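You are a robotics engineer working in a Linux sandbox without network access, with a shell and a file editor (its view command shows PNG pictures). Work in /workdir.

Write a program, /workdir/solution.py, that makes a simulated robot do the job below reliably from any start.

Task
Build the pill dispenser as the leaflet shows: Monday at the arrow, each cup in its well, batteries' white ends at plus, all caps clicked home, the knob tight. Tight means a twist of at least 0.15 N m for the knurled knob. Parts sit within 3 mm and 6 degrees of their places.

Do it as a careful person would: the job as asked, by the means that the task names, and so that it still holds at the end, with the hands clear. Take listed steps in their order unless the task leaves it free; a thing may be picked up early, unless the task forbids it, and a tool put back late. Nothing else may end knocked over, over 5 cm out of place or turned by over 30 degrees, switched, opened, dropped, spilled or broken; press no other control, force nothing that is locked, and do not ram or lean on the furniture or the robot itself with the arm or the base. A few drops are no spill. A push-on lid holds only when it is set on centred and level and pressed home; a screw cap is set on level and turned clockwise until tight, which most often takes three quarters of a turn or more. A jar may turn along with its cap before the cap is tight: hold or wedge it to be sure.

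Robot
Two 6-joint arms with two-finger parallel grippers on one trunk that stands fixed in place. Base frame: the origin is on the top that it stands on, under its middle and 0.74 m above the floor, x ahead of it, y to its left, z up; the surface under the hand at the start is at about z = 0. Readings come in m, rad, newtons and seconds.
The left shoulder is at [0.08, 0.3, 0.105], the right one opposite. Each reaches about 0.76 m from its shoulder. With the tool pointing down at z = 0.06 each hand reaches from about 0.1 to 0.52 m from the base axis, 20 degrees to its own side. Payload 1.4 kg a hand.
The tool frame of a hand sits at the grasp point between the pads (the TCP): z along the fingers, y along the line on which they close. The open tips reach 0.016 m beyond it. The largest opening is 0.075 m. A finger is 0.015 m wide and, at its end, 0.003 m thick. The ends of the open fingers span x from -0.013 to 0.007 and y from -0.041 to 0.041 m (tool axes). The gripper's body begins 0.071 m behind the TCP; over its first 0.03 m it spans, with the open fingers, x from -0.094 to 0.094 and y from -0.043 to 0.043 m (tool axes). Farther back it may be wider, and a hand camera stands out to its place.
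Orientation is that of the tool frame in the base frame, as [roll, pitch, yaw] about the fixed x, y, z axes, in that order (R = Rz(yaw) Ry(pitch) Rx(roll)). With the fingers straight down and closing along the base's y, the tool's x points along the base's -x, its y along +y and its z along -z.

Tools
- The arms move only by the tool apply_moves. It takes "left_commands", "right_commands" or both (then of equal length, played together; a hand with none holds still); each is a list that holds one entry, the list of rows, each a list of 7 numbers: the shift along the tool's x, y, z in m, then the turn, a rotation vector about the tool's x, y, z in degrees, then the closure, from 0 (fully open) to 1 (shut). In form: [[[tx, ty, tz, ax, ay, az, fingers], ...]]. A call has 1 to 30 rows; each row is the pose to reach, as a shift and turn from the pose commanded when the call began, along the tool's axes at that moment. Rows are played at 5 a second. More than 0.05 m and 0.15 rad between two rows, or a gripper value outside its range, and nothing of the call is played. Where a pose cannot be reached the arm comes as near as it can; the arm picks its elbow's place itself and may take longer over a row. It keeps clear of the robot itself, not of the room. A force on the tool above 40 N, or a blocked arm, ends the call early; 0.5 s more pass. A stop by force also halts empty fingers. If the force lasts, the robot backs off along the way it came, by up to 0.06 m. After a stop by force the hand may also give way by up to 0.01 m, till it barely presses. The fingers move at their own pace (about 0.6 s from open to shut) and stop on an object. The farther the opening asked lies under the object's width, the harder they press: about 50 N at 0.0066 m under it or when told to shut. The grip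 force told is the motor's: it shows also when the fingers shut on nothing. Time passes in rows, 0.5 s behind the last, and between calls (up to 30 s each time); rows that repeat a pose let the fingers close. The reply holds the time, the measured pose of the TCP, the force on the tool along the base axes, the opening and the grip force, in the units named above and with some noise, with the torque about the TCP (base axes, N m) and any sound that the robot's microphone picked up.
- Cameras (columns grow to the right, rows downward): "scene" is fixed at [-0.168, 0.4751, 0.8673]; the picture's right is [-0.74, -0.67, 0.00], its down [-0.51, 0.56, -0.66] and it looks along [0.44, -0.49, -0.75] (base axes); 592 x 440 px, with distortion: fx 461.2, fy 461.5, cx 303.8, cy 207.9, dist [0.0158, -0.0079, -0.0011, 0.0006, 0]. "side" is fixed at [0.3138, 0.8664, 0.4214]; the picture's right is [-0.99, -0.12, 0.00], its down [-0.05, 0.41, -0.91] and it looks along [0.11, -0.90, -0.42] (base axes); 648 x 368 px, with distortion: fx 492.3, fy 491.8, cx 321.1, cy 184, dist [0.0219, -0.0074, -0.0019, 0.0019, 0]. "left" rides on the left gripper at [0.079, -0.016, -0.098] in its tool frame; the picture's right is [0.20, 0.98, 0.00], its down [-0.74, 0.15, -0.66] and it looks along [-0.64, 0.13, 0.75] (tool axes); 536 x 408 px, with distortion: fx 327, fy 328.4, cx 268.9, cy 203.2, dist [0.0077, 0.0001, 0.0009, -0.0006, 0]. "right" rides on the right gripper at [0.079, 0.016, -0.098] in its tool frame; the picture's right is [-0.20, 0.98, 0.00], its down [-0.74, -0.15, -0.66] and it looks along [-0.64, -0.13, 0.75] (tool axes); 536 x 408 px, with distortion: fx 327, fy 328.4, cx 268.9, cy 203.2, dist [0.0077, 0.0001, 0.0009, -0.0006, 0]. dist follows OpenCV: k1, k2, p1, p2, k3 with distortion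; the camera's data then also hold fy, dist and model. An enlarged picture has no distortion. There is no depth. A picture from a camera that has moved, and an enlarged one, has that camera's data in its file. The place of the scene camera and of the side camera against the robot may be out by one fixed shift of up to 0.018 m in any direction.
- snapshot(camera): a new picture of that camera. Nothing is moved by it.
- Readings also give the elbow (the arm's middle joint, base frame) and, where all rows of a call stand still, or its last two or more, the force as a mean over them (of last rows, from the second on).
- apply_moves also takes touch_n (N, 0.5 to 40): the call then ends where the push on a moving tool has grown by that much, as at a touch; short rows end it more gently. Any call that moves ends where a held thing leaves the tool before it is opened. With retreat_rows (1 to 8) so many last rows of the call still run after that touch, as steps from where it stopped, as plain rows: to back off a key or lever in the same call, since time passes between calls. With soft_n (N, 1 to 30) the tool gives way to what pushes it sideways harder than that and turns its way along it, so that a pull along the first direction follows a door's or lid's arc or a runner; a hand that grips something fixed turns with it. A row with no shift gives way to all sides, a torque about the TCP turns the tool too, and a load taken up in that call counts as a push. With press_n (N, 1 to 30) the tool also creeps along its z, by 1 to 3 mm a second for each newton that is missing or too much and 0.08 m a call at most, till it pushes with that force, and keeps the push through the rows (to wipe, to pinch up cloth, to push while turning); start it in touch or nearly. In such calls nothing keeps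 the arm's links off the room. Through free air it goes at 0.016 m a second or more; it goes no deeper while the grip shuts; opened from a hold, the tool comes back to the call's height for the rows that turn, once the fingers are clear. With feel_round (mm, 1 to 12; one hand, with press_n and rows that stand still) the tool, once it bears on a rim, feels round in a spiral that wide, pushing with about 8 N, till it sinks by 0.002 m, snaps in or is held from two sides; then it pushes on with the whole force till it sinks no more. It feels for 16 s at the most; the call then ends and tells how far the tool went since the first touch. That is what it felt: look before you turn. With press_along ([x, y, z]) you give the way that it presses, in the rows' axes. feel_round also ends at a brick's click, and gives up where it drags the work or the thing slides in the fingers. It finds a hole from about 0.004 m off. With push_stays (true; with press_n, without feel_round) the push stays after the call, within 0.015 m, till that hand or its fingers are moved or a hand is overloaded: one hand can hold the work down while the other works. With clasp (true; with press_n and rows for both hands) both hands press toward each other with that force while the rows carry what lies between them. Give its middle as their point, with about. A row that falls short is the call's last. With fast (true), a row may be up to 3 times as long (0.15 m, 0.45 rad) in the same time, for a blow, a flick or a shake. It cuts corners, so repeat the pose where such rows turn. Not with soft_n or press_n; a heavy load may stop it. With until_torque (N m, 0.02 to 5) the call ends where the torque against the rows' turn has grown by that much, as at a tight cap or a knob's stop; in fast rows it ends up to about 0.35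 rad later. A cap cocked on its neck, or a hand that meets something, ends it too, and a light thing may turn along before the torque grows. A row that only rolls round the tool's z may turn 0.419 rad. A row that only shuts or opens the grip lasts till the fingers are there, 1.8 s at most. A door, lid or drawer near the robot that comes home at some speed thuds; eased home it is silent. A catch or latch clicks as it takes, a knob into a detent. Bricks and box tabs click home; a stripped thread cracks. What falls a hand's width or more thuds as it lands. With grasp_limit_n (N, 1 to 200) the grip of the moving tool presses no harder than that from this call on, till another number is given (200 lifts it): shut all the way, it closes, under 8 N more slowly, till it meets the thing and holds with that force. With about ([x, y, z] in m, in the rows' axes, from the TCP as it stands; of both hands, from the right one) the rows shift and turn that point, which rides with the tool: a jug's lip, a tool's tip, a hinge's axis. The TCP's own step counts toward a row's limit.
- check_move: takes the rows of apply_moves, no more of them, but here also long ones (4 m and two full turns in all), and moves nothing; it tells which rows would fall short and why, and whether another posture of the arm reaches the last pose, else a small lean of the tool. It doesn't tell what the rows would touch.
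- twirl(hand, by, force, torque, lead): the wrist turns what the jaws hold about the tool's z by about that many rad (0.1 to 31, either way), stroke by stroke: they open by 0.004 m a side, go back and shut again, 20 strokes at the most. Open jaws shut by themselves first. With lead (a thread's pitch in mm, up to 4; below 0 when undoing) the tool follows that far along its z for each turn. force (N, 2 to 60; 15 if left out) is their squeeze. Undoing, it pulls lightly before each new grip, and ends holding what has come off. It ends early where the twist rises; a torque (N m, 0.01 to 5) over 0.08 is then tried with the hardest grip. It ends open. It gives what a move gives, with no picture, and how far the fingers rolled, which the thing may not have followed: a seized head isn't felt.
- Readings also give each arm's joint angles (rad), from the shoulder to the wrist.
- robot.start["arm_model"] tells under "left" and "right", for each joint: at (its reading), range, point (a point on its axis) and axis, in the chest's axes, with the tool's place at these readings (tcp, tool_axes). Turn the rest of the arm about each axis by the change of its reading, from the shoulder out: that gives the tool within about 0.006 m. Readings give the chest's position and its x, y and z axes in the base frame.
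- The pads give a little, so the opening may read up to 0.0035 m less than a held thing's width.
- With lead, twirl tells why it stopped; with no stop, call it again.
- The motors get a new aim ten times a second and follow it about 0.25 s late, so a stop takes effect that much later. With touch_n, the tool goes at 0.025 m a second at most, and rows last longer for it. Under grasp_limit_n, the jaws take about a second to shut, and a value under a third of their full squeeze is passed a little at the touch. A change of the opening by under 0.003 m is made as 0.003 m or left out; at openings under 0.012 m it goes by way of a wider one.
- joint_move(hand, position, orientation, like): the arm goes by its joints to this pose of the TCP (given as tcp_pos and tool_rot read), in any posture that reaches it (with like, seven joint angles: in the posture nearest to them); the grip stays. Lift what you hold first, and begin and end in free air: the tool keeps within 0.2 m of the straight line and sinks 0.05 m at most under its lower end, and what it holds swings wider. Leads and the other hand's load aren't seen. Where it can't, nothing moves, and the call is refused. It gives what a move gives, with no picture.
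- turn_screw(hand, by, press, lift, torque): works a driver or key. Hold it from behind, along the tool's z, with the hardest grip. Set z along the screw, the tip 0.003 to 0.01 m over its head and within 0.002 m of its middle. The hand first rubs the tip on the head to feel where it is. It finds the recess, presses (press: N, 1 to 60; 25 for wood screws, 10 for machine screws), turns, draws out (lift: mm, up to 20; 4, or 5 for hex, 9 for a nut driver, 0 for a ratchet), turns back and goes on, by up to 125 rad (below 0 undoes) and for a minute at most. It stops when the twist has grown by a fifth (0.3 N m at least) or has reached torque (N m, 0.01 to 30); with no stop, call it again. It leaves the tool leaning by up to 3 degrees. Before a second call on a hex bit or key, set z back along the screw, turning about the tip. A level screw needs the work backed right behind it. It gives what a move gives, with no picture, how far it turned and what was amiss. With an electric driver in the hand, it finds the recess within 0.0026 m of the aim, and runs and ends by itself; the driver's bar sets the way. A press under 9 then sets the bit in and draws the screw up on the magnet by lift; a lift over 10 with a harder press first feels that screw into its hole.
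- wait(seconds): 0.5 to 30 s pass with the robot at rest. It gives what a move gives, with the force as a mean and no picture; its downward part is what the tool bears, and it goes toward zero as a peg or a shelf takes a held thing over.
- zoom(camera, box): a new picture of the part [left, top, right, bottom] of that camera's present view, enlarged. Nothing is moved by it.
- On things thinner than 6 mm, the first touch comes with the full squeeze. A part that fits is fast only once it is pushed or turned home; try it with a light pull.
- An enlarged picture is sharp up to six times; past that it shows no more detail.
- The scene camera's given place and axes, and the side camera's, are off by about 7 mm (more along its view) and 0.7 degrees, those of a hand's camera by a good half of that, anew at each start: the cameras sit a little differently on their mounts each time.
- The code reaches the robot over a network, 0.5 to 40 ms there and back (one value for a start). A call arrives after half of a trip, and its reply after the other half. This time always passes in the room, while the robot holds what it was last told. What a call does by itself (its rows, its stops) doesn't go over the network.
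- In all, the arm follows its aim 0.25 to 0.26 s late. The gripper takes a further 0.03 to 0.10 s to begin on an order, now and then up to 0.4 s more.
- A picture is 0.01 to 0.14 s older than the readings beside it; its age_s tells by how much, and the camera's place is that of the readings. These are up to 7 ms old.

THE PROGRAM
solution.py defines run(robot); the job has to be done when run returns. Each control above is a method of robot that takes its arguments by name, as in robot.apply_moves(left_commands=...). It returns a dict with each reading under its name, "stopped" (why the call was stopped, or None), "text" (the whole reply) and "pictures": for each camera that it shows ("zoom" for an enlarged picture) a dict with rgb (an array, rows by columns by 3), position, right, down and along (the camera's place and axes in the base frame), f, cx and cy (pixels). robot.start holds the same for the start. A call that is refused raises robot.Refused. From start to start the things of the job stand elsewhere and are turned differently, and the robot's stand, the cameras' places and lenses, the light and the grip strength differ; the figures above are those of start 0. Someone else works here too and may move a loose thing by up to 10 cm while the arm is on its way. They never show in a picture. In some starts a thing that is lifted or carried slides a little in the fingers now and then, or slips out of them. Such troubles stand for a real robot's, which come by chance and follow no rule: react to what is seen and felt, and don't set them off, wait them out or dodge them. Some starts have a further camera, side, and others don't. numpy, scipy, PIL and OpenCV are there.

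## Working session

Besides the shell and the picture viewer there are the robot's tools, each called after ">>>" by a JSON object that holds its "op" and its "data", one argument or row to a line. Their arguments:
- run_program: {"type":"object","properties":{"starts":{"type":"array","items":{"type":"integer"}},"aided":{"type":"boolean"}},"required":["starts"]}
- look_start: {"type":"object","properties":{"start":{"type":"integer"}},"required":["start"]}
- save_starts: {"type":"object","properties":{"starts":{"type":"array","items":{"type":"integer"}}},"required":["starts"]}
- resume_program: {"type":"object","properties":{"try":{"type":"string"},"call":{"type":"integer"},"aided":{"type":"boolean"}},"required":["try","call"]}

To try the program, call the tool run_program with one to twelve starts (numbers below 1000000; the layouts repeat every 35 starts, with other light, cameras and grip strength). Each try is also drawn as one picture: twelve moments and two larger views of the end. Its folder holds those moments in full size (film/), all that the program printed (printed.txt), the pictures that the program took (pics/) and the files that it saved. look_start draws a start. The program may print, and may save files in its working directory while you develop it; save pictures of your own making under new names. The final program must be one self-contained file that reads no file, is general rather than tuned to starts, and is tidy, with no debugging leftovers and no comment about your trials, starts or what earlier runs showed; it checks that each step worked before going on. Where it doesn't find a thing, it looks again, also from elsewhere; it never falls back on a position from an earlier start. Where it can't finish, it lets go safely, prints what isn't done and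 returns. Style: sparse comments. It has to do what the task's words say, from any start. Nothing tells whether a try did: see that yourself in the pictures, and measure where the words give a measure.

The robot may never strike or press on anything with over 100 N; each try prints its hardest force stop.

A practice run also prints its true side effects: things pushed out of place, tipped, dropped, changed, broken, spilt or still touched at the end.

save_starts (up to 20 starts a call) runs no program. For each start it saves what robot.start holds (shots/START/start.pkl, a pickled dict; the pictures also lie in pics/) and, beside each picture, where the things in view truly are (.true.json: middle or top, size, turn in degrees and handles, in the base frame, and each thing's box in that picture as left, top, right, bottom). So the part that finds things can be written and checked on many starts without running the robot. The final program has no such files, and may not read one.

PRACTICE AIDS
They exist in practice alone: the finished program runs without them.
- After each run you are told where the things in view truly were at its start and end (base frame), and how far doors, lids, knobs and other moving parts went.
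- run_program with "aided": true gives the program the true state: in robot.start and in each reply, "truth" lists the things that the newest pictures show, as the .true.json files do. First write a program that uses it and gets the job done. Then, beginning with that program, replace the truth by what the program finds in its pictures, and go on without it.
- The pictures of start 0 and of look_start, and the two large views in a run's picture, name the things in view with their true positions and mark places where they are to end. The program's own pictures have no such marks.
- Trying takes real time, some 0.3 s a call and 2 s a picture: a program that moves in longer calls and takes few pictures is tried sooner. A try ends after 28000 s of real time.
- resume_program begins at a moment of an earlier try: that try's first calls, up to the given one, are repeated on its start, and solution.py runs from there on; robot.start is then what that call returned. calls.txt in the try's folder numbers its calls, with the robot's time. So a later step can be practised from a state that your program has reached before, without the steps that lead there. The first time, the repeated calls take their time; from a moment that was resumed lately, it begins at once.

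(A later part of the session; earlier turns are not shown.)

```bash
cd /workdir && cat src/50_arm.py src/60_plan.py
```

```text
# ---------------------------------------------------------------- the arms

FLIP = np.diag([-1.0, 1.0, -1.0])
WRIST = np.array([0.044, 0.0, 0.1663])
LOW = np.array([-2.583, -1.535, 0.4, -1.535, 0.6, -2.059])
HIGH = np.array([3.019, 2.059, 3.0, 1.535, 2.55, 2.059])
UPPER, FORE, FORE_UP, LINK = 0.264, np.hypot(0.245, 0.06), np.arctan2(0.06, 0.245), 0.074
OPEN = 0.075
STIFFNESS = np.array([80, 80, 80, 10, 10, 10])  # of the joints, in N m per rad

# Joint offsets, the sag of two wrist joints, a shift of the whole arm and a last tweak of the camera's mount
USUAL = np.r_[np.zeros(6), -5.2 * DEG, -10 * DEG, np.zeros(9)]
SPREAD = np.r_[np.array([0.8, 0.6, 0.6, 3.5, 3, 2, 1.2, 2.5]) * DEG, [25 * MM] * 3, [0.4 * MM] * 3, [0.35 * DEG] * 3]

# Balls (x, y, z, radius) round one finger, y from its pad, and round the rest of the hand
FINGER = np.array([(1, 2, 12, 5), (-4, 2, 8, 5), (2, 2.5, 4, 6), (-10, 2.5, -2, 7), (1, 3, -8, 8), (-21, 4, -15, 9),
                   (0, 6, -26, 11), (-35, 7, -28, 13), (-58, 9, -42, 16), (-85, 9, -51, 16), (-28, 9, -48, 16),
                   (0, 9, -48, 16)]) * MM
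PALM = np.array([(x, y, -72, 26) for x in (-80, -44, -6) for y in (-26, 26)]
                + [(-44, 0, -105, 42), (-44, 0, -145, 46), (86, 0, -104, 36), (35, 0, -112, 24)]) * MM
FINGER_HULL = np.array([(x, y, z) for xs, ys, z in (((-7, 5), (-0.5, 4), 17), ((-31, 9), (-0.5, 10), -20),
                                                    ((-100, 14), (-0.5, 24), -55)) for x in xs for y in ys]) * MM


def tool(p, yaw=0.0, tilt=0.0):
    """The tool at p, pointing down but for a tilt toward the heading `yaw`."""
    return frame(rz(yaw) @ ry(-np.asarray(tilt, float)) @ FLIP, p)


def skeleton(side, q):
    """The places of the shoulder, the elbow, the forearm's two ends and the wrist, and the tool's pose."""
    q = np.moveaxis(q, -1, 0)
    slope, pitch = q[1] + q[2] - np.pi / 2, q[1] + q[2] + q[3] - np.pi
    r = np.cumsum(vector(0.02, UPPER * np.sin(q[1]), 0.06 * np.sin(slope), 0.245 * np.cos(slope), -LINK * np.sin(pitch)), -1)
    z = np.cumsum(vector(0.105, UPPER * np.cos(q[1]), 0.06 * np.cos(slope), -0.245 * np.sin(slope), -LINK * np.cos(pitch)), -1)
    heading = -side * q[0]
    joints = vector(0.06 + r * np.cos(heading)[..., None], 0.3 * side + r * np.sin(heading)[..., None], z)
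    R = rz(heading) @ ry(pitch) @ rx(side * (q[4] - np.pi / 2)) @ rz(side * q[5]) @ FLIP
    return joints, frame(R, joints[..., 4, :] + R @ WRIST)


def solve(side, T):
    """The joint angles for a pose of the tool; nan where it is too far."""
    x, y, z = np.moveaxis(apply(T, -WRIST) - [0.06, 0.3 * side, 0.105], -1, 0)
    heading = np.arctan2(y, x)
    M = rz(-heading) @ T[..., :3, :3] @ FLIP
    pitch, lean = np.arctan2(M[..., 0, 2], M[..., 2, 2]), -np.arcsin(np.clip(M[..., 1, 2], -1, 1))
    r, z = np.hypot(x, y) - 0.02 + LINK * np.sin(pitch), z + LINK * np.cos(pitch)
    with np.errstate(invalid='ignore'):
        bend = np.arccos((r * r + z * z - UPPER ** 2 - FORE ** 2) / (2 * UPPER * FORE))
    shoulder = np.arctan2(r, z) - np.arctan2(FORE * np.sin(bend), UPPER + FORE * np.cos(bend))
    return vector(-side * heading, shoulder, bend + FORE_UP, pitch + np.pi - shoulder - bend - FORE_UP,
                  np.pi / 2 + side * lean, side * np.arctan2(M[..., 1, 0], M[..., 1, 1]))


class Arm:
    """One arm with its camera. Joint angles are always as read; poses are true ones, as far as `bias` knows them."""

    def __init__(self, robot, hand):
        self.robot, self.hand, self.side = robot, hand, 1 if hand == 'left' else -1
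        self.foot = np.array([0.06, 0.3 * self.side, 0.0])
        self.bias, self.closure = USUAL.copy(), 0.0
        self.load = self.grip = None
        self.finger_views, self.clicks = [], 0
        self.lag = np.array([[3, 9, 7, 5, 3, 4], [2, 7, 7, 6, 2, 2]]) * 0.001
        self.take(robot.start)
        self.command = self.reading
        self.lens = robot.start['pictures'].get(hand) or robot.snapshot(camera=hand)['pictures'][hand]
        self.nominal_mount = self.finger_mount = inv(self.reading) @ camera_of(self.lens)
        self.bias[8:11] -= self.drift(self.bias)

    def take(self, reply):
        R = Rotation.from_euler('xyz', reply[self.hand + '_tool_rot']).as_matrix()
        self.reading = frame(R, reply[self.hand + '_tcp_pos'])
        self.q, self.gap = solve(self.side, self.reading), reply[self.hand + '_finger_gap']

    def bend(self, q, bias):
        """By how much the true joint angles differ from those read."""
        joints, T = skeleton(self.side, q)
        heading, pitch = -self.side * q[..., 0], q[..., 1:4].sum(-1) - np.pi
        weight = apply(T, np.array([-0.03, 0, -0.11]))
        axes = rz(heading)[..., 1], self.side * (rz(heading) @ ry(pitch))[..., 0]
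        levers = weight + 0.44 * joints[..., 4, :] - 1.44 * joints[..., 3, :], weight - joints[..., 4, :]
        sag = [np.cross(axis, lever)[..., 2] for axis, lever in zip(axes, levers)]
        return bias[:6] + vector(0, 0, 0, bias[6] * sag[0], bias[7] * sag[1], 0)

    def pose_at(self, q, bias=None):
        bias = self.bias if bias is None else bias
        return shift(*bias[8:11]) @ skeleton(self.side, q + self.bend(q, bias))[1]

    def drift(self, bias):
        """The error of the TCP's reading straight ahead of the arm, where it is known to be small."""
        ahead = tool(self.foot + [0.336, 0, 0.12])
        return (self.pose_at(solve(self.side, ahead), bias) - ahead)[:3, 3]

    def joints_for(self, T):
        q = solve(self.side, shift(*-self.bias[8:11]) @ T)
        return q - self.bend(q - self.bias[:6], self.bias)

    def room(self, q):
        """How far the joints are from their ends."""
        both = np.stack([q, q + self.bias[:6]])
        return np.nan_to_num(np.minimum(both - LOW, HIGH - both).min((0, -1)), nan=-1)

    def heading(self, p):
        return np.arctan2(p[..., 1] - self.foot[1], p[..., 0] - self.foot[0])

    @property
    def pose(self):
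        return self.pose_at(self.q)

    def mount(self, bias=None):
        return nudged(np.eye(4), (self.bias if bias is None else bias)[11:]) @ self.finger_mount

    def find_fingers(self, picture):
        """Learns where the camera sits on the hand from the open fingers in its pictures."""
        self.finger_views.append(View(picture, self.nominal_mount))
        fingers, doubt = finger_model(self.gap), leeway(np.eye(4), self.nominal_mount, [3] * 3, [0.3] * 3)
        fit = Fit(self.finger_views, fingers, np.eye(4), doubt, reach=24)
        fit = Fit(self.finger_views, fingers, np.eye(4), doubt, reach=8, start=fit.T)
        self.finger_mount = inv(fit.T) @ self.nominal_mount

    def balls(self, q, gap, load=None):
        """Centres and radii of balls round the fingers, the rest of the hand, the arm and the load's balls."""
        joints, T = skeleton(self.side, q + self.bend(q, self.bias))
        finger = FINGER + [0, gap / 2, 0, 0]
        hand = np.concatenate([finger, finger * [1, -1, 1, 1], PALM] + ([] if load is None else [load]))
        steps = np.array([0.4, 0.7, 1, 2, 2.25, 2.5, 2.75, 3, 4])
        links = np.maximum(1 - abs(steps[:, None] - np.arange(5)), 0) @ joints
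        radii = np.array([42, 42, 56, 50, 42, 40, 42, 52, 56]) * MM
        return np.concatenate([apply(T, hand[:, :3]), links], -2) + self.bias[8:11], np.r_[hand[:, 3], radii]

    def play(self, path, gap=None, **options):
        """Runs through rows of joint angles; returns the last reply."""
        if gap is not None:
            self.closure = float(np.clip(1 - gap / OPEN, 0, 1))
        poses = skeleton(self.side, np.asarray(path))[1]
        for first in range(0, len(poses), 30):
            steps = between(np.eye(4), inv(self.command) @ poses[first:first + 30]) * np.repeat([1, 1 / DEG], 3)
            rows = np.c_[steps, np.full(len(steps), self.closure)].tolist()
            reply = self.robot.apply_moves(**{self.hand + '_commands': [rows]}, **options)
            self.take(reply)
            self.command = poses[first:first + 30][-1]
            self.clicks += any(sound in reply['text'].partition('heard')[2] for sound in ('snap', 'click'))
            self.cut_short = bool(reply['stopped']) or 'out of reach' in reply['text']
            if self.cut_short:
                self.command = self.reading
                break
        return reply

    @property
    def aim(self):
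        return solve(self.side, self.command)

    def rows_to(self, goal, start=None, step=0.042):
        """Rows along a straight line in joint space, none longer than a row may be."""
        start = self.aim if start is None else start
        fine = skeleton(self.side, np.linspace(start, goal, 25))[1]
        moves = between(fine[:-1], fine[1:])
        count = int(24 * max(norm(moves[:, :3]).max() / step, norm(moves[:, 3:]).max() / 0.135)) + 1
        return np.linspace(start, goal, count + 1)[1:]

    def follow(self, poses, free=False, force=0.0, **options):
        """Runs through true poses, each joint's aim led by as much as its friction makes it trail."""
        path = self.joints_for(np.asarray(poses))
        if not (self.room(path) > -0.02).all():
            raise Trouble('out of reach')
        way = np.clip(np.diff(path, axis=0, prepend=[self.q]) / 0.001, -1, 1)
        which = (way > 0).astype(int), np.arange(6)
        aims = path + way * self.lag[which] + self.give(path, force)
        self.play(np.concatenate([self.rows_to(aim, before) for aim, before in zip(aims, [self.aim, *aims])]), **options)
        if free and not self.cut_short:
            last = which[0][-1], which[1]
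            self.lag[last] = np.clip(self.lag[last] + 0.5 * way[-1] * (path[-1] - self.q), -0.003, 0.018)

    def glide(self, T, step=0.015, **options):
        """Moves the tool straight to T; returns by how much the pads are short of it."""
        move = between(self.pose, T)
        count = int(max(norm(move[:3]) / step, norm(move[3:]) / 0.1)) + 1
        self.follow(nudged(self.pose, np.arange(1, count + 1)[:, None] / count * move), **options)
        return apply(T, PINCH) - apply(self.pose, PINCH)

    def give(self, q, force):
        """How far the soft joints must be aimed past q for the pads to push straight down with that force."""
        height = lambda q: apply(skeleton(self.side, q)[1], PINCH)[..., 2]
        return -force * (height(q[..., None, :] + 1e-4 * np.eye(6)) - height(q)[..., None]) / 1e-4 / STIFFNESS

    def push(self, force):
        """Presses straight down from where the tool is, and eases off again."""
        start, give = self.q, self.give(self.q, force)
        give += np.clip(give / 0.01, -1, 1) * self.lag.mean(0)
        self.play(start + give * np.minimum(np.linspace(0.2, 1.3, 7), 1)[:, None])
        self.play(np.linspace(self.aim, self.q, 4)[1:])

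    def set_gap(self, gap, **options):
        return self.play([self.aim], gap, **options)

    def view(self, points=None):
        """A picture from the hand's camera, enlarged to just hold these points."""
        size = np.array(self.lens['rgb'].shape[1::-1])
        low, high = np.zeros(2), size
        if points is not None:
            pixels = np.clip(Camera(self.lens, self.pose @ self.mount()).pixel(points), 0, size)
            span = size * np.clip((np.ptp(pixels, axis=0) / size).max(), 0.25, 1)
            low = np.clip((pixels.min(0) + pixels.max(0) - span) / 2, 0, size - span)
            high = low + span
        corners = np.r_[low, high].round().astype(int).tolist()
        return self.view_of(self.robot.zoom(camera=self.hand, box=corners)['pictures']['zoom'])

    def view_of(self, picture):
        self.reading = camera_of(picture) @ inv(self.nominal_mount)
        self.q = solve(self.side, self.reading)
        view = View(picture, self.pose @ self.mount())
        view.q, view.hand = self.q, self.pose
        for s, part in itertools.product((-1, 1), (np.s_[:8], np.s_[4:])):
            view.hide(apply(self.pose, (FINGER_HULL[part] + [0, self.gap / 2, 0]) * [1, s, 1]), 1.2 * MM)
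        view.hide(apply(self.pose, np.array(list(itertools.product((-95, 8), (-70, 70), (-54, -75)))) * MM), 1.2 * MM)
        return view


# ---------------------------------------------------------------- planning

YAWS = np.arange(36) * 10 * DEG
TILTS = np.array([-36, -28, -20, -10, 0, 6, 12, 20, 28, 36, 44, 52]) * DEG
PINCH = np.array([0, 0, 0.011])  # where the pads meet a part, in the tool frame
MARGIN = 0.02
HOVER = 0.045
SPINDLE = 0.1


def grasps(part):
    """Poses of the tool on a part, by yaw and tilt."""
    G = tool((0, 0, 0), YAWS[:, None], TILTS)
    height = part.tip + 5 * MM + 3 * MM * abs(np.sin(TILTS))
    return shift(z=height) @ G @ shift(*-PINCH)


def opening(part, spare=22 * MM):
    return min(part.width + spare, OPEN)


class Planner:
    """Knows where things are, and finds grips, views and ways that keep clear of them."""

    def __init__(self, robot):
        self.robot = robot
        self.arms = [Arm(robot, 'left'), Arm(robot, 'right')]
        self.base, self.parts = leaflet_steps()
        self.bench = None
        self.fixtures = []
        self.random = np.random.default_rng(0)

    def other(self, arm):
        return self.arms[arm is self.arms[0]]

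    def things(self, without=()):
        """The solids of all that stands on the table."""
        held = [arm.load for arm in self.arms]
        known = [p for p in [self.base] + self.parts if p.place is not None and p not in without and p not in held]
        return self.fixtures + [solid for part in known for solid in placed(part.solids, part.pose)]

    def obstacles(self, without=()):
        return MOUNTINGS + ([] if self.bench is None else placed(BENCH, self.bench)) + self.things(without)

    def headroom(self, arm, q):
        """How far the hand and its load are above the heights at which moved things might stand."""
        centres, radii = arm.balls(q, OPEN, self.load_balls(arm))
        spindle = np.inf if self.base.place is None else norm((centres - self.base.pose[:3, 3])[..., :2]) - radii
        return (centres[..., 2] - radii - np.clip(SPINDLE + 0.11 - spindle, 0.06, SPINDLE + 0.005)).min(-1)

    def clearance(self, arm, q, gap, solids, load=None, other=None):
        """The least distance of an arm and its load from the solids, itself and the other arm."""
        centres, radii = arm.balls(q, gap, load)
        least = distance_to(solids, centres, 0.09) - radii
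        least[..., -9] = 1
        other_arm = self.other(arm)
        far, sizes = other_arm.balls(other_arm.q if other is None else other, OPEN)
        if abs(far[:, 1] - centres[..., 1].mean()).min() < 0.7:
            apart = np.sqrt(np.maximum((centres ** 2).sum(-1)[..., None] + (far ** 2).sum(-1) - 2 * centres @ far.T, 0))
            least = np.minimum(least, (apart - sizes).min(-1) - radii)
        own = norm(centres[..., :-9, None, :] - centres[..., None, -9:-7, :]).min(-1) - radii[:-9] - 0.03
        return np.minimum(least.min(-1), own.min(-1))

    @staticmethod
    def load_balls(arm):
        return None if arm.load is None else np.c_[apply(arm.grip, arm.load.balls[:, :3]), arm.load.balls[:, 3]]

    def route(self, arm, goal, gap):
        """Corners, in joint space, of a short way to the goal."""
        ends = np.array([arm.aim, goal])
        clear = partial(self.clearance, arm, gap=gap, solids=self.obstacles(), load=self.load_balls(arm))
        end_poses, end_room, end_height = arm.pose_at(ends), clear(ends), self.headroom(arm, ends)

        def passable(a, b):
            q = arm.rows_to(b, a, step=0.015)
            away = arm.pose_at(q)[:, None, :3, 3] - end_poses[:, :3, 3]
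            high = self.headroom(arm, q) >= np.minimum((end_height + 0.7 * norm(away[..., :2])).min(1) - 0.012, 0)
            return high.all() and (clear(q) >= np.minimum((end_room + 0.2 * norm(away)).min(1), MARGIN) - 3 * MM).all()

        if passable(*ends):
            return [goal]
        lifts = np.array([[0, 0, 0, 0, 0, 0], [0, 0, -0.1, 0, 0, 0], [0, 0, -0.2, 0, 0, 0], [0, -0.1, -0.1, 0, 0, 0]])
        raised = arm.joints_for(shift(z=np.array([0, 0.02, 0.04, 0.07])[:, None]) @ end_poses)
        raised = (raised[..., None, :] + lifts).reshape(-1, 6)[2 * len(lifts):]
        folded = vector(np.linspace(ends[0, 0], goal[0], 3)[:, None], [-0.2, -0.55], [1.7, 1.9], 1.35, np.pi / 2, 0)
        for boldness in (0.3, 0.6, 1.0, 1.4, 1.8):
            share = np.clip(self.random.uniform(-0.4, 1.4, (500, 1)), 0, 1)
            q = ends[0] + share * (goal - ends[0]) + self.random.normal(0, boldness, (500, 6)) * [0.15, 0.3, 0.3, 0.25, 0.06, 0.3]
            q = np.r_[raised, folded.reshape(-1, 6), q]
            q = q[(arm.room(q) > 0.04) & (skeleton(arm.side, q)[1][:, 2, 2] < -0.5)]
            nodes = np.r_[ends, q[(clear(q) > 0.75 * MARGIN) & (self.headroom(arm, q) > 0)][:70]]
            lengths = norm((nodes[:, None] - nodes) * [1, 1, 1, 0.8, 0.8, 0.3]) + 0.1
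            lengths[0, 1] = lengths[1, 0] = np.inf
            tried = set()
            for _ in range(150):
                before = shortest_path(lengths, indices=0, return_predecessors=True)[1]
                way = [1]
                while way[-1] > 0:
                    way.append(before[way[-1]])
                if way[-1] < 0:
                    break
                for a, b in zip(way, way[1:]):
                    if (a, b) not in tried and not passable(nodes[b], nodes[a]):
                        lengths[a, b] = lengths[b, a] = np.inf
                        break
                    tried.add((a, b))
                else:
                    return nodes[way[-2::-1]]
        raise Trouble('no clear way')

    def above(self, arm, T, least, gap):
        """The lowest pose over T, at least that far up, that has headroom; else the highest that the arm reaches."""
        poses = shift(z=least + np.arange(12) * 0.008) @ T
        q = arm.joints_for(poses)
        fine = arm.room(q) > 0.05
        fine[fine] = self.clearance(arm, q[fine], gap, self.obstacles(), self.load_balls(arm)) > 0.004 if fine.any() else False
        if not fine.any():
            return poses[0]
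        return poses[fine][np.minimum(self.headroom(arm, q[fine]), 0.004).argmax()]

    def travel(self, arm, T, gap=None):
        rows, at = [], arm.aim
        for corner in self.route(arm, arm.joints_for(T), max(arm.gap, gap or 0)):
            rows += [*arm.rows_to(corner, at), corner]
            at = corner
        arm.play(rows, gap)
        if arm.cut_short:
            raise Trouble('stopped on the way')

    def rest_pose(self, arm):
        """Folded, and turned as far from the work as the room allows."""
        heading = arm.side * np.arange(70, -21, -10) * DEG
        T = tool(arm.foot + vector(0.25 * np.cos(heading), 0.25 * np.sin(heading), 0.17), heading, 15 * DEG)
        room = self.clearance(arm, arm.joints_for(T), OPEN, [] if self.bench is None else placed(BENCH, self.bench))
        return T[np.argmax(np.minimum(room, 0.03))]

    def give_way(self, arm):
        """Sends the other arm to rest."""
        other = self.other(arm)
        T = self.rest_pose(other)
        if norm(between(other.pose, T)[:3]) > 0.03:
            self.travel(other, T)

    def effort(self, arm, T, lift, gap, solids):
        """How awkward it is to come down from `lift` to each of the poses T; inf where the arm can't."""
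        q = arm.joints_for(shift(z=np.array([0, 0.4, 1])[:, None] * lift) @ T.reshape(-1, 4, 4))
        room, cost = arm.room(q).min(0), np.full(q.shape[1], np.inf)
        ok = np.flatnonzero(room > 0.045)
        if len(ok):
            other = self.other(arm)
            clear = self.clearance(arm, q[:, ok], gap, solids, other=other.joints_for(self.rest_pose(other))).min(0)
            stretch = np.maximum(q[0, ok, 2] - 2.0, 0)
            cost[ok] = np.where(clear > 0, 0.06 / room[ok] + 0.003 / (abs(clear) + 0.002) + stretch, np.inf)
        return cost.reshape(T.shape[:-2])

    def grip_costs(self, part, pose, lift, spare):
        """Costs by arm, yaw and tilt of holding the part at this pose."""
        costs = np.full((2, len(YAWS), len(TILTS)), np.inf)
        yaws = np.arange(9, 45, 36 // (part.ways or 36)) % 36
        T, solids = pose @ grasps(part)[yaws], self.obstacles([part])
        for k, arm in enumerate(self.arms):
            costs[k, yaws] = self.effort(arm, T, lift, opening(part, spare), solids) + 2.5 * (TILTS - 4 * DEG) ** 2
        return costs

    @staticmethod
    def lift_over(part):
        """How far above its seat a part has to come in."""
        threaded = not part.seat[:2, 3].any()
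        return SPINDLE + 0.014 - part.seat[2, 3] if threaded else HOVER

    def free_spots(self, part):
        """Places on the table where the part can be put down for a new grip, the roomiest near its seat first."""
        spots = vector(*np.meshgrid(np.arange(0.12, 0.5, 0.025), np.arange(-0.6, 0.6, 0.025)), 0.006).reshape(-1, 3)
        room = distance_to(self.obstacles([part]), spots, part.radius + 0.06) - part.radius
        cost = norm(spots - part.host.pose[:3, 3]) + 0.5 * norm(spots - part.pose[:3, 3]) - 4 * room
        chosen = []
        for spot in spots[np.argsort(cost)][room[np.argsort(cost)] > 0.018]:
            if all(norm(spot - earlier) > 0.06 for earlier in chosen):
                chosen.append(spot)
        return chosen[:16]

    def next_move(self, part):
        """The arm, its grip and where the part goes: onto its seat if one grip will do, else onto a free spot."""
        taking = self.grip_costs(part, part.pose, HOVER, 22 * MM)
        seat = part.host.pose @ part.seat
        placing = self.grip_costs(part, seat, self.lift_over(part), 8 * MM)
        if part.name == 'knob':
            placing = np.max([np.roll(placing, k, 1) for k in range(12)], 0)
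        steps = np.arange(0, 36, 36 // (part.turns or 36))
        turned = np.array([np.roll(placing, -k, 1) for k in steps])
        total = taking + turned
        k, arm, yaw, tilt = np.unravel_index(total.argmin(), total.shape)
        best = total.min(), arm, yaw, tilt, part.seat @ flat(0, 0, YAWS[steps[k]]), True
        if best[0] > 2.6:
            later = turned.min(0)
            turns = np.arange(0, 9 if part.ways == 4 else 36, 3 if part.ways else 36)
            for spot, turn in itertools.product(self.free_spots(part), turns):
                pose = flat(spot[0], spot[1], YAWS[turn])
                there = self.grip_costs(part, pose, HOVER, 22 * MM)
                for k in range(1 if part.ways else 36):
                    rolled = np.roll(there, -k, 1)
                    total = taking + rolled + (rolled + later).min() + 1.0
                    if total.min() < best[0]:
                        best = (total.min(), *np.unravel_index(total.argmin(), total.shape), pose @ flat(0, 0, YAWS[k]), False)
        cost, arm, yaw, tilt, target, final = best
        if not np.isfinite(cost):
            raise Trouble('no grip reaches the ' + part.name)
        return self.arms[arm], grasps(part)[yaw, tilt], target, final

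    def viewpoints(self, arm, point, distances, tilts=(-15, 0, 10, 20, 30), leans=(0,)):
        """Poses of the tool from which its camera looks at the point, and their costs."""
        yaw, tilt, lean, distance = (a.ravel() for a in np.meshgrid(np.arange(-100, 101, 20), tilts, leans, distances))
        T = tool((0, 0, 0), arm.heading(point) + yaw * DEG, tilt * DEG) @ frame(rx(lean * DEG))
        camera = T @ arm.mount()
        T[:, :3, 3] = point - camera[:, :3, 3] - distance[:, None] * (camera[:, :3, :3] @ unit(np.array([0, -0.3, 1])))
        q = arm.joints_for(T)
        keep = (arm.room(q) > 0.06) & (abs(q[:, 0]) < 1.9) & (T[:, 0, 3] > 0.06)
        T, q, distance = T[keep], q[keep], distance[keep]
        if not len(T):
            return T, distance
        other = self.other(arm)
        keep = self.clearance(arm, q, OPEN, self.obstacles(), self.load_balls(arm),
                              other.joints_for(self.rest_pose(other))) > MARGIN
        keep &= self.headroom(arm, q) > 0
        slant = 1 - unit(apply(T, arm.mount()[:3, 3]) - point)[:, 2]
        return T[keep], (5 * distance + 2 * slant + 0.05 / arm.room(q))[keep]
```

```bash
cd /workdir && cat src/70_watch.py src/75_search.py src/80_job.py
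```

```text
# ---------------------------------------------------------------- looking

class Watcher(Planner):
    """Keeps the places of things, and the arms' errors, up to date from pictures."""

    def __init__(self, robot):
        super().__init__(robot)
        self.marks = []  # (name, pose) of a large part for each spell in which it stood still
        self.sightings = []  # (arm, mark, joint angles, pose before the camera, doubt)

    def scenery(self, arm, part):
        """What may hide a part from this arm's camera."""
        held = [] if arm.load in (None, part) else placed(arm.load.solids, arm.pose @ arm.grip)
        return self.things([part]) + held

    def learn(self):
        """Fits the arms' errors and the marks' poses to all sightings; returns how badly each one fits."""
        who, marks, q, seen, doubts = map(np.array, zip(*self.sightings))
        whiten = np.linalg.inv(np.linalg.cholesky(doubts))

        def misses(x):
            poses, drifts = np.empty_like(seen), []
            for k, arm in enumerate(self.arms):
                bias = USUAL + SPREAD * x[17 * k:17 * k + 17]
                poses[who == k] = arm.pose_at(q[who == k], bias) @ arm.mount(bias) @ seen[who == k]
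                drifts += list(arm.drift(bias) / (2.5 * MM))
            off = whiten @ between(flat(*x[34:].reshape(-1, 3)[marks].T), poses)[..., None]
            return np.r_[off.ravel(), x[:34], drifts]

        start = [(arm.bias - USUAL) / SPREAD for arm in self.arms] + [np.r_[T[:2, 3], yaw_of(T)] for _, T in self.marks]
        best = least_squares(misses, np.concatenate(start), method='lm', x_scale='jac', max_nfev=600)
        for k, arm in enumerate(self.arms):
            arm.bias = USUAL + SPREAD * best.x[17 * k:17 * k + 17]
        self.marks = [(name, flat(*x)) for (name, _), x in zip(self.marks, best.x[34:].reshape(-1, 3))]
        return norm(best.fun[:6 * len(q)].reshape(-1, 6))

    def note(self, arm, view, part, fit):
        """Takes a fit of a large part as a sighting; one that doesn't agree with the earlier ones starts a new spell."""
        spells = [k for k, (name, _) in enumerate(self.marks) if name == part.name]
        doubt = fit.doubt + leeway(fit.T, view.hand, [0.4] * 3, [0.12] * 3)
        before = [a.bias for a in self.arms]
        for mark in spells[-1:] + [len(self.marks)]:
            marks = list(self.marks)
            self.marks += [(part.name, levelled(fit.T))] * (mark == len(marks))
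            self.sightings.append((self.arms.index(arm), mark, view.q, inv(view.T) @ fit.T, doubt))
            self.misfit = self.learn()
            if self.misfit.max() < 6:
                part.place = self.marks[mark][1]
                return True
            self.sightings.pop()
            self.marks, self.arms[0].bias, self.arms[1].bias = marks, *before
        return False

    def calibrate(self, arm, mark, count):
        """Learns the errors of the arm's readings from several views of one large part."""
        self.give_way(arm)
        visited = []
        for _ in range(count + 4):
            T, cost = self.viewpoints(arm, apply(mark.pose, mark.corners.mean(0)), (0.22, 0.28, 0.35, 0.45), leans=(-20, 0, 20))
            if visited:
                apart = norm((arm.joints_for(T)[:, None] - visited) * [1, 1, 1, 1.5, 2, 0.7]).min(1)
                cost = cost - 2 * np.minimum(apart, 1.2)
            self.travel(arm, T[cost.argmin()])
            picture = arm.view().picture
            visited.append(arm.q)
            if len(arm.finger_views) < 5:
                arm.find_fingers(picture)
            view = arm.view_of(picture)
            fit = self.relocate(arm, view, mark, 0.07 if len(visited) < 3 else 0.03)
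            count -= fit.score > 0.5 and self.note(arm, view, mark, fit)
            if not count:
                return
        raise Trouble('the ' + mark.name + ' is not seen well enough')

    def relocate(self, arm, view, part, reach):
        around = self.scenery(arm, part)
        turns = np.array([0, -8, 8]) * DEG
        best = None
        for _, T in slide(view, part.solids, part.pose @ flat(0, 0, turns), reach, around, 2):
            doubt = leeway(T, view.T, [2] * 3, [5] * 3) + leeway(T, T, [20, 20, 10], [1, 1, 10])
            fit = Fit([view], part.solids, T, doubt, around, 14)
            fit = Fit([view], part.solids, T, doubt, around, 8, fit.T)
            if best is None or fit.score > best.score:
                best = fit
        return best

    def refit(self, arm, views, part, guess, mm, degrees):
        """Fits a part that stands on the table or in its seat, as far off its guessed place as that."""
        around, view = self.scenery(arm, part), views[0]
        doubt = leeway(guess, view.hand, [0.6] * 3, [0.25] * 3) + leeway(guess, guess, [mm, mm, 0.2], [0.1, 0.1, degrees])
        start = guess
        if mm > 2:
            turns = np.array([0, -1, 1])[:3 if degrees > 3 else 1] * degrees * DEG
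            start = (slide(view, part.solids, guess @ flat(0, 0, turns), 2.5 * mm * MM, around) or [(0, guess)])[0][1]
        fit = Fit(views, part.solids, guess, doubt, around, 12, start)
        return Fit(views, part.solids, guess, doubt, around, 6, fit.T)

    def refit_grip(self, arm, views, mm=0.3, degrees=0.3):
        """Fits the held part in the hand."""
        part, hand = arm.load, views[0].hand
        guess, pinch = hand @ arm.grip, hand @ shift(*PINCH)
        doubt = leeway(guess, pinch, [mm, 0.3, mm], [0.3, degrees, 0.3]) + leeway(guess, guess, [0] * 3, [0, 0, degrees])
        around = self.scenery(arm, part)
        fit = Fit(views, part.solids, guess, doubt, around, 12)
        return Fit(views, part.solids, guess, doubt, around, 6, fit.T)


class Searcher(Watcher):
    """Finds things whose place is not known."""

    def table(self):
        """Points of the table on which parts may lie."""
        grid = vector(*np.meshgrid(np.arange(-0.53, 0.15, 0.03), np.arange(-0.52, 0.57, 0.03)), 0.015).reshape(-1, 3)
        cells = apply(self.bench, grid)
        return cells[distance_to(MOUNTINGS + placed(BENCH, self.bench), cells, 0.01) > 0]

    def sweep(self, cells, weights):
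        """Yields an arm and its view, each time of the weightiest cells that have not been seen yet."""
        closeness = np.exp(-(norm(cells[:, None] - cells) / 0.12) ** 2)
        arm = None
        while weights.sum() > 1.5:
            aim = (closeness @ weights * (weights > 0)).argmax()
            options = []
            for seer in self.arms:
                T, cost = self.viewpoints(seer, cells[aim], (0.25, 0.32, 0.4, 0.5), (-30, -15, 0, 15), (-20, 0, 20))
                if len(T):
                    gain = self.in_sight(seer, T, cells) @ weights / (closeness[aim] @ weights)
                    cost = 0.3 * cost - gain + 0.3 * (seer is not arm) + 0.15 * self.random.random(len(T))
                    options.append((cost.min(), seer, T[cost.argmin()]))
            weights = weights * (1 - 0.7 * closeness[aim])
            if options:
                _, arm, T = min(options, key=lambda option: option[0])
                self.give_way(arm)
                self.travel(arm, T, 0.004)
                view = arm.view()
                sight_lines = cells + np.linspace(0.05, 0.6, 12)[:, None, None] * (view.eye - cells)
                free = distance_to(MOUNTINGS + placed(LEAFLET, self.bench), sight_lines, 0.02).min(0) > 0.005
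                weights = weights * ~(self.in_sight(arm, view.hand[None], cells)[0] & free)
                yield arm, view

    @staticmethod
    def in_sight(arm, T, cells):
        """Which cells the camera shows well, past the shut fingers, from each pose of the tool."""
        camera, lens = T @ arm.mount(), Camera(arm.lens, np.eye(4))
        local = apply(inv(camera), cells)
        share = lens.pixel(local) / lens.size
        away = camera[:, None, :3, 3] - cells
        beside = abs(share[..., 0] - 0.5) > 0.9 * (share[..., 1] - 0.25)
        return (abs(share - 0.5) < 0.44).all(-1) & beside & (norm(away) < 0.55) & (unit(away)[..., 2] > 0.5)

    def examine(self, view, part, point):
        """Tries the part with its patch at that point; returns how well it fits, and its pose."""
        _, radius, middle = part.patch
        count = int(min(1500 * part.radius, 36) / part.turns) + 1 if part.turns else 1
        poses = flat(*point[:2], np.arange(count) / count * 2 * np.pi / max(part.turns, 1)) @ shift(*-middle[:2])
        around, best = self.things([part]), (0.0, None)
        for vote, T in slide(view, part.solids, poses, 0.4 * radius + 0.004, around, 2):
            if vote > 0.15:
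                doubt = leeway(T, T, [8, 8, 0.2], [0.1, 0.1, 6 * bool(part.turns) + 0.01]) + leeway(T, view.T, [1] * 3, [0.3] * 3)
                fit = Fit([view], part.solids, T, doubt, around, 6)
                shown = view.shows(view.pixel(apply(fit.T, part.corners))).mean()
                best = max(best, (fit.score * min(shown / 0.85, 1) * hue_match(view, part.patch, fit.T), fit.T), key=first)
        return best


# ---------------------------------------------------------------- the job

class Job(Searcher):

    def lower(self, arm, T, heights, free=False):
        """Steps down through these heights above T; tells whether it got through them untouched."""
        for height in heights:
            short = arm.glide(shift(z=height) @ T, free=free)
            if arm.cut_short or short[2] < (-5 if free else -3.2) * MM:
                return False
        return True

    def approach(self, arm, T, height):
        """Comes down through free air to that height above T."""
        start = (arm.pose - T)[2, 3] - height
        steps = np.r_[np.arange(start, 0.018, -0.025), 0.009, 0.004, 0] + height
        if not self.lower(arm, T, steps, free=True):
            raise Trouble('something is in the way')

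    def rise(self, arm, least):
        arm.glide(self.above(arm, arm.pose, least, arm.gap))

    def take(self, arm, part, G):
        gap = opening(part)
        self.give_way(arm)
        self.travel(arm, self.above(arm, part.pose @ G, HOVER, gap), gap)
        fit = self.refit(arm, [arm.view(part.hull(part.pose, 0.018))], part, part.pose, 6, 5 if part.turns else 0.01)
        if fit.score < 0.3:
            raise Trouble('the ' + part.name + ' is not at its place')
        part.place = levelled(fit.T, part.place[2, 3])
        pose = levelled(fit.T, fit.T[2, 3])
        self.approach(arm, pose @ G, 0)
        arm.set_gap(0, grasp_limit_n=part.squeeze)
        if abs(arm.gap - part.width + 1 * MM) > 2.5 * MM:
            raise Trouble('missed the ' + part.name)
        view = arm.view(part.hull(pose, 0.008))
        sideways = (inv(view.hand) @ pose)[1, 3]
        pose = shift(*-sideways * view.hand[:3, 1]) @ pose
        fit = self.refit(arm, [view], part, pose, 1.5, 2 if part.turns else 0.01)
        arm.load, arm.grip = part, inv(view.hand) @ fit.T
        self.rise(arm, HOVER)

    def put_down(self, arm, pose):
        part, T = arm.load, pose @ inv(arm.grip)
        self.travel(arm, self.above(arm, T, HOVER, arm.gap))
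        self.approach(arm, T, 0.004)
        self.lower(arm, T, np.arange(1, -6, -2) * MM)
        part.place = levelled(arm.pose @ arm.grip)
        self.let_go(arm, 22 * MM)

    def let_go(self, arm, spare):
        arm.play([arm.q])
        arm.set_gap(opening(arm.load, spare))
        arm.load = None
        self.rise(arm, HOVER)

    def sight_seat(self, arm, target, mm):
        """Looks at the held part and its host; returns the seat's pose."""
        part, host = arm.load, arm.load.host
        both = np.r_[part.hull(host.pose @ target, 0.02), part.hull(arm.pose @ arm.grip, 0.005)]
        views = [arm.view()] + ([arm.view(both)] if part.radius < 0.05 else [])
        self.held = self.refit_grip(arm, views[-1:], 0.4, 0.5)
        arm.grip = inv(views[-1].hand) @ self.held.T
        fit = self.refit(arm, views, host, host.pose, mm, 1.5 if host is self.base else 3)
        if fit.count < 40:
            return host.pose @ target
        if fit.score < 0.4:
            raise Trouble('the ' + host.name + ' is not at its place')
        host.place = levelled(fit.T) if host is self.base else levelled(inv(host.host.pose) @ fit.T, host.place[2, 3])
        return fit.T @ target

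    def insert(self, arm, target):
        """Brings the held part down into its seat; returns the seat's pose."""
        part = arm.load
        self.travel(arm, self.above(arm, part.host.pose @ target @ inv(arm.grip), self.lift_over(part), arm.gap))
        seat = self.sight_seat(arm, target, 4)
        for attempt in range(4):
            self.approach(arm, seat @ inv(arm.grip), part.entry + 0.004)
            seat = self.sight_seat(arm, target, 1.5)
            T = seat @ inv(arm.grip)
            for height in np.array([3, 2.5, 2, 1.5]) * MM + part.entry:
                if norm(arm.glide(shift(z=height) @ T, free=True)[:2]) < 0.55 * MM:
                    break
            self.lower(arm, T, np.arange(part.entry - 1 * MM, part.proud - 7 * MM, -2.5 * MM))
            if self.height_over(arm, seat) < part.proud + 2.5 * MM:
                return seat
            arm.glide(shift(z=part.entry + 0.012) @ T)
        raise Trouble('the ' + part.name + " doesn't go in")

    @staticmethod
    def height_over(arm, seat):
        return (inv(seat) @ arm.pose @ arm.grip)[2, 3]

    def snap(self, arm):
        clicks = arm.clicks
        for force in (12, 18, 25, 32):
            arm.push(force)
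            if arm.clicks > clicks:
                return True
        return False

    def fit_in(self, part):
        for _ in range(4):
            arm, G, target, final = self.next_move(part)
            self.take(arm, part, G)
            if final:
                break
            self.put_down(arm, target)
        seat = self.insert(arm, target)
        if part.snaps:
            self.snap(arm)
        if part.name == 'knob':
            self.screw(arm, seat)
        part.place, part.home = target, True
        self.let_go(arm, 8 * MM)
        return arm, seat
```

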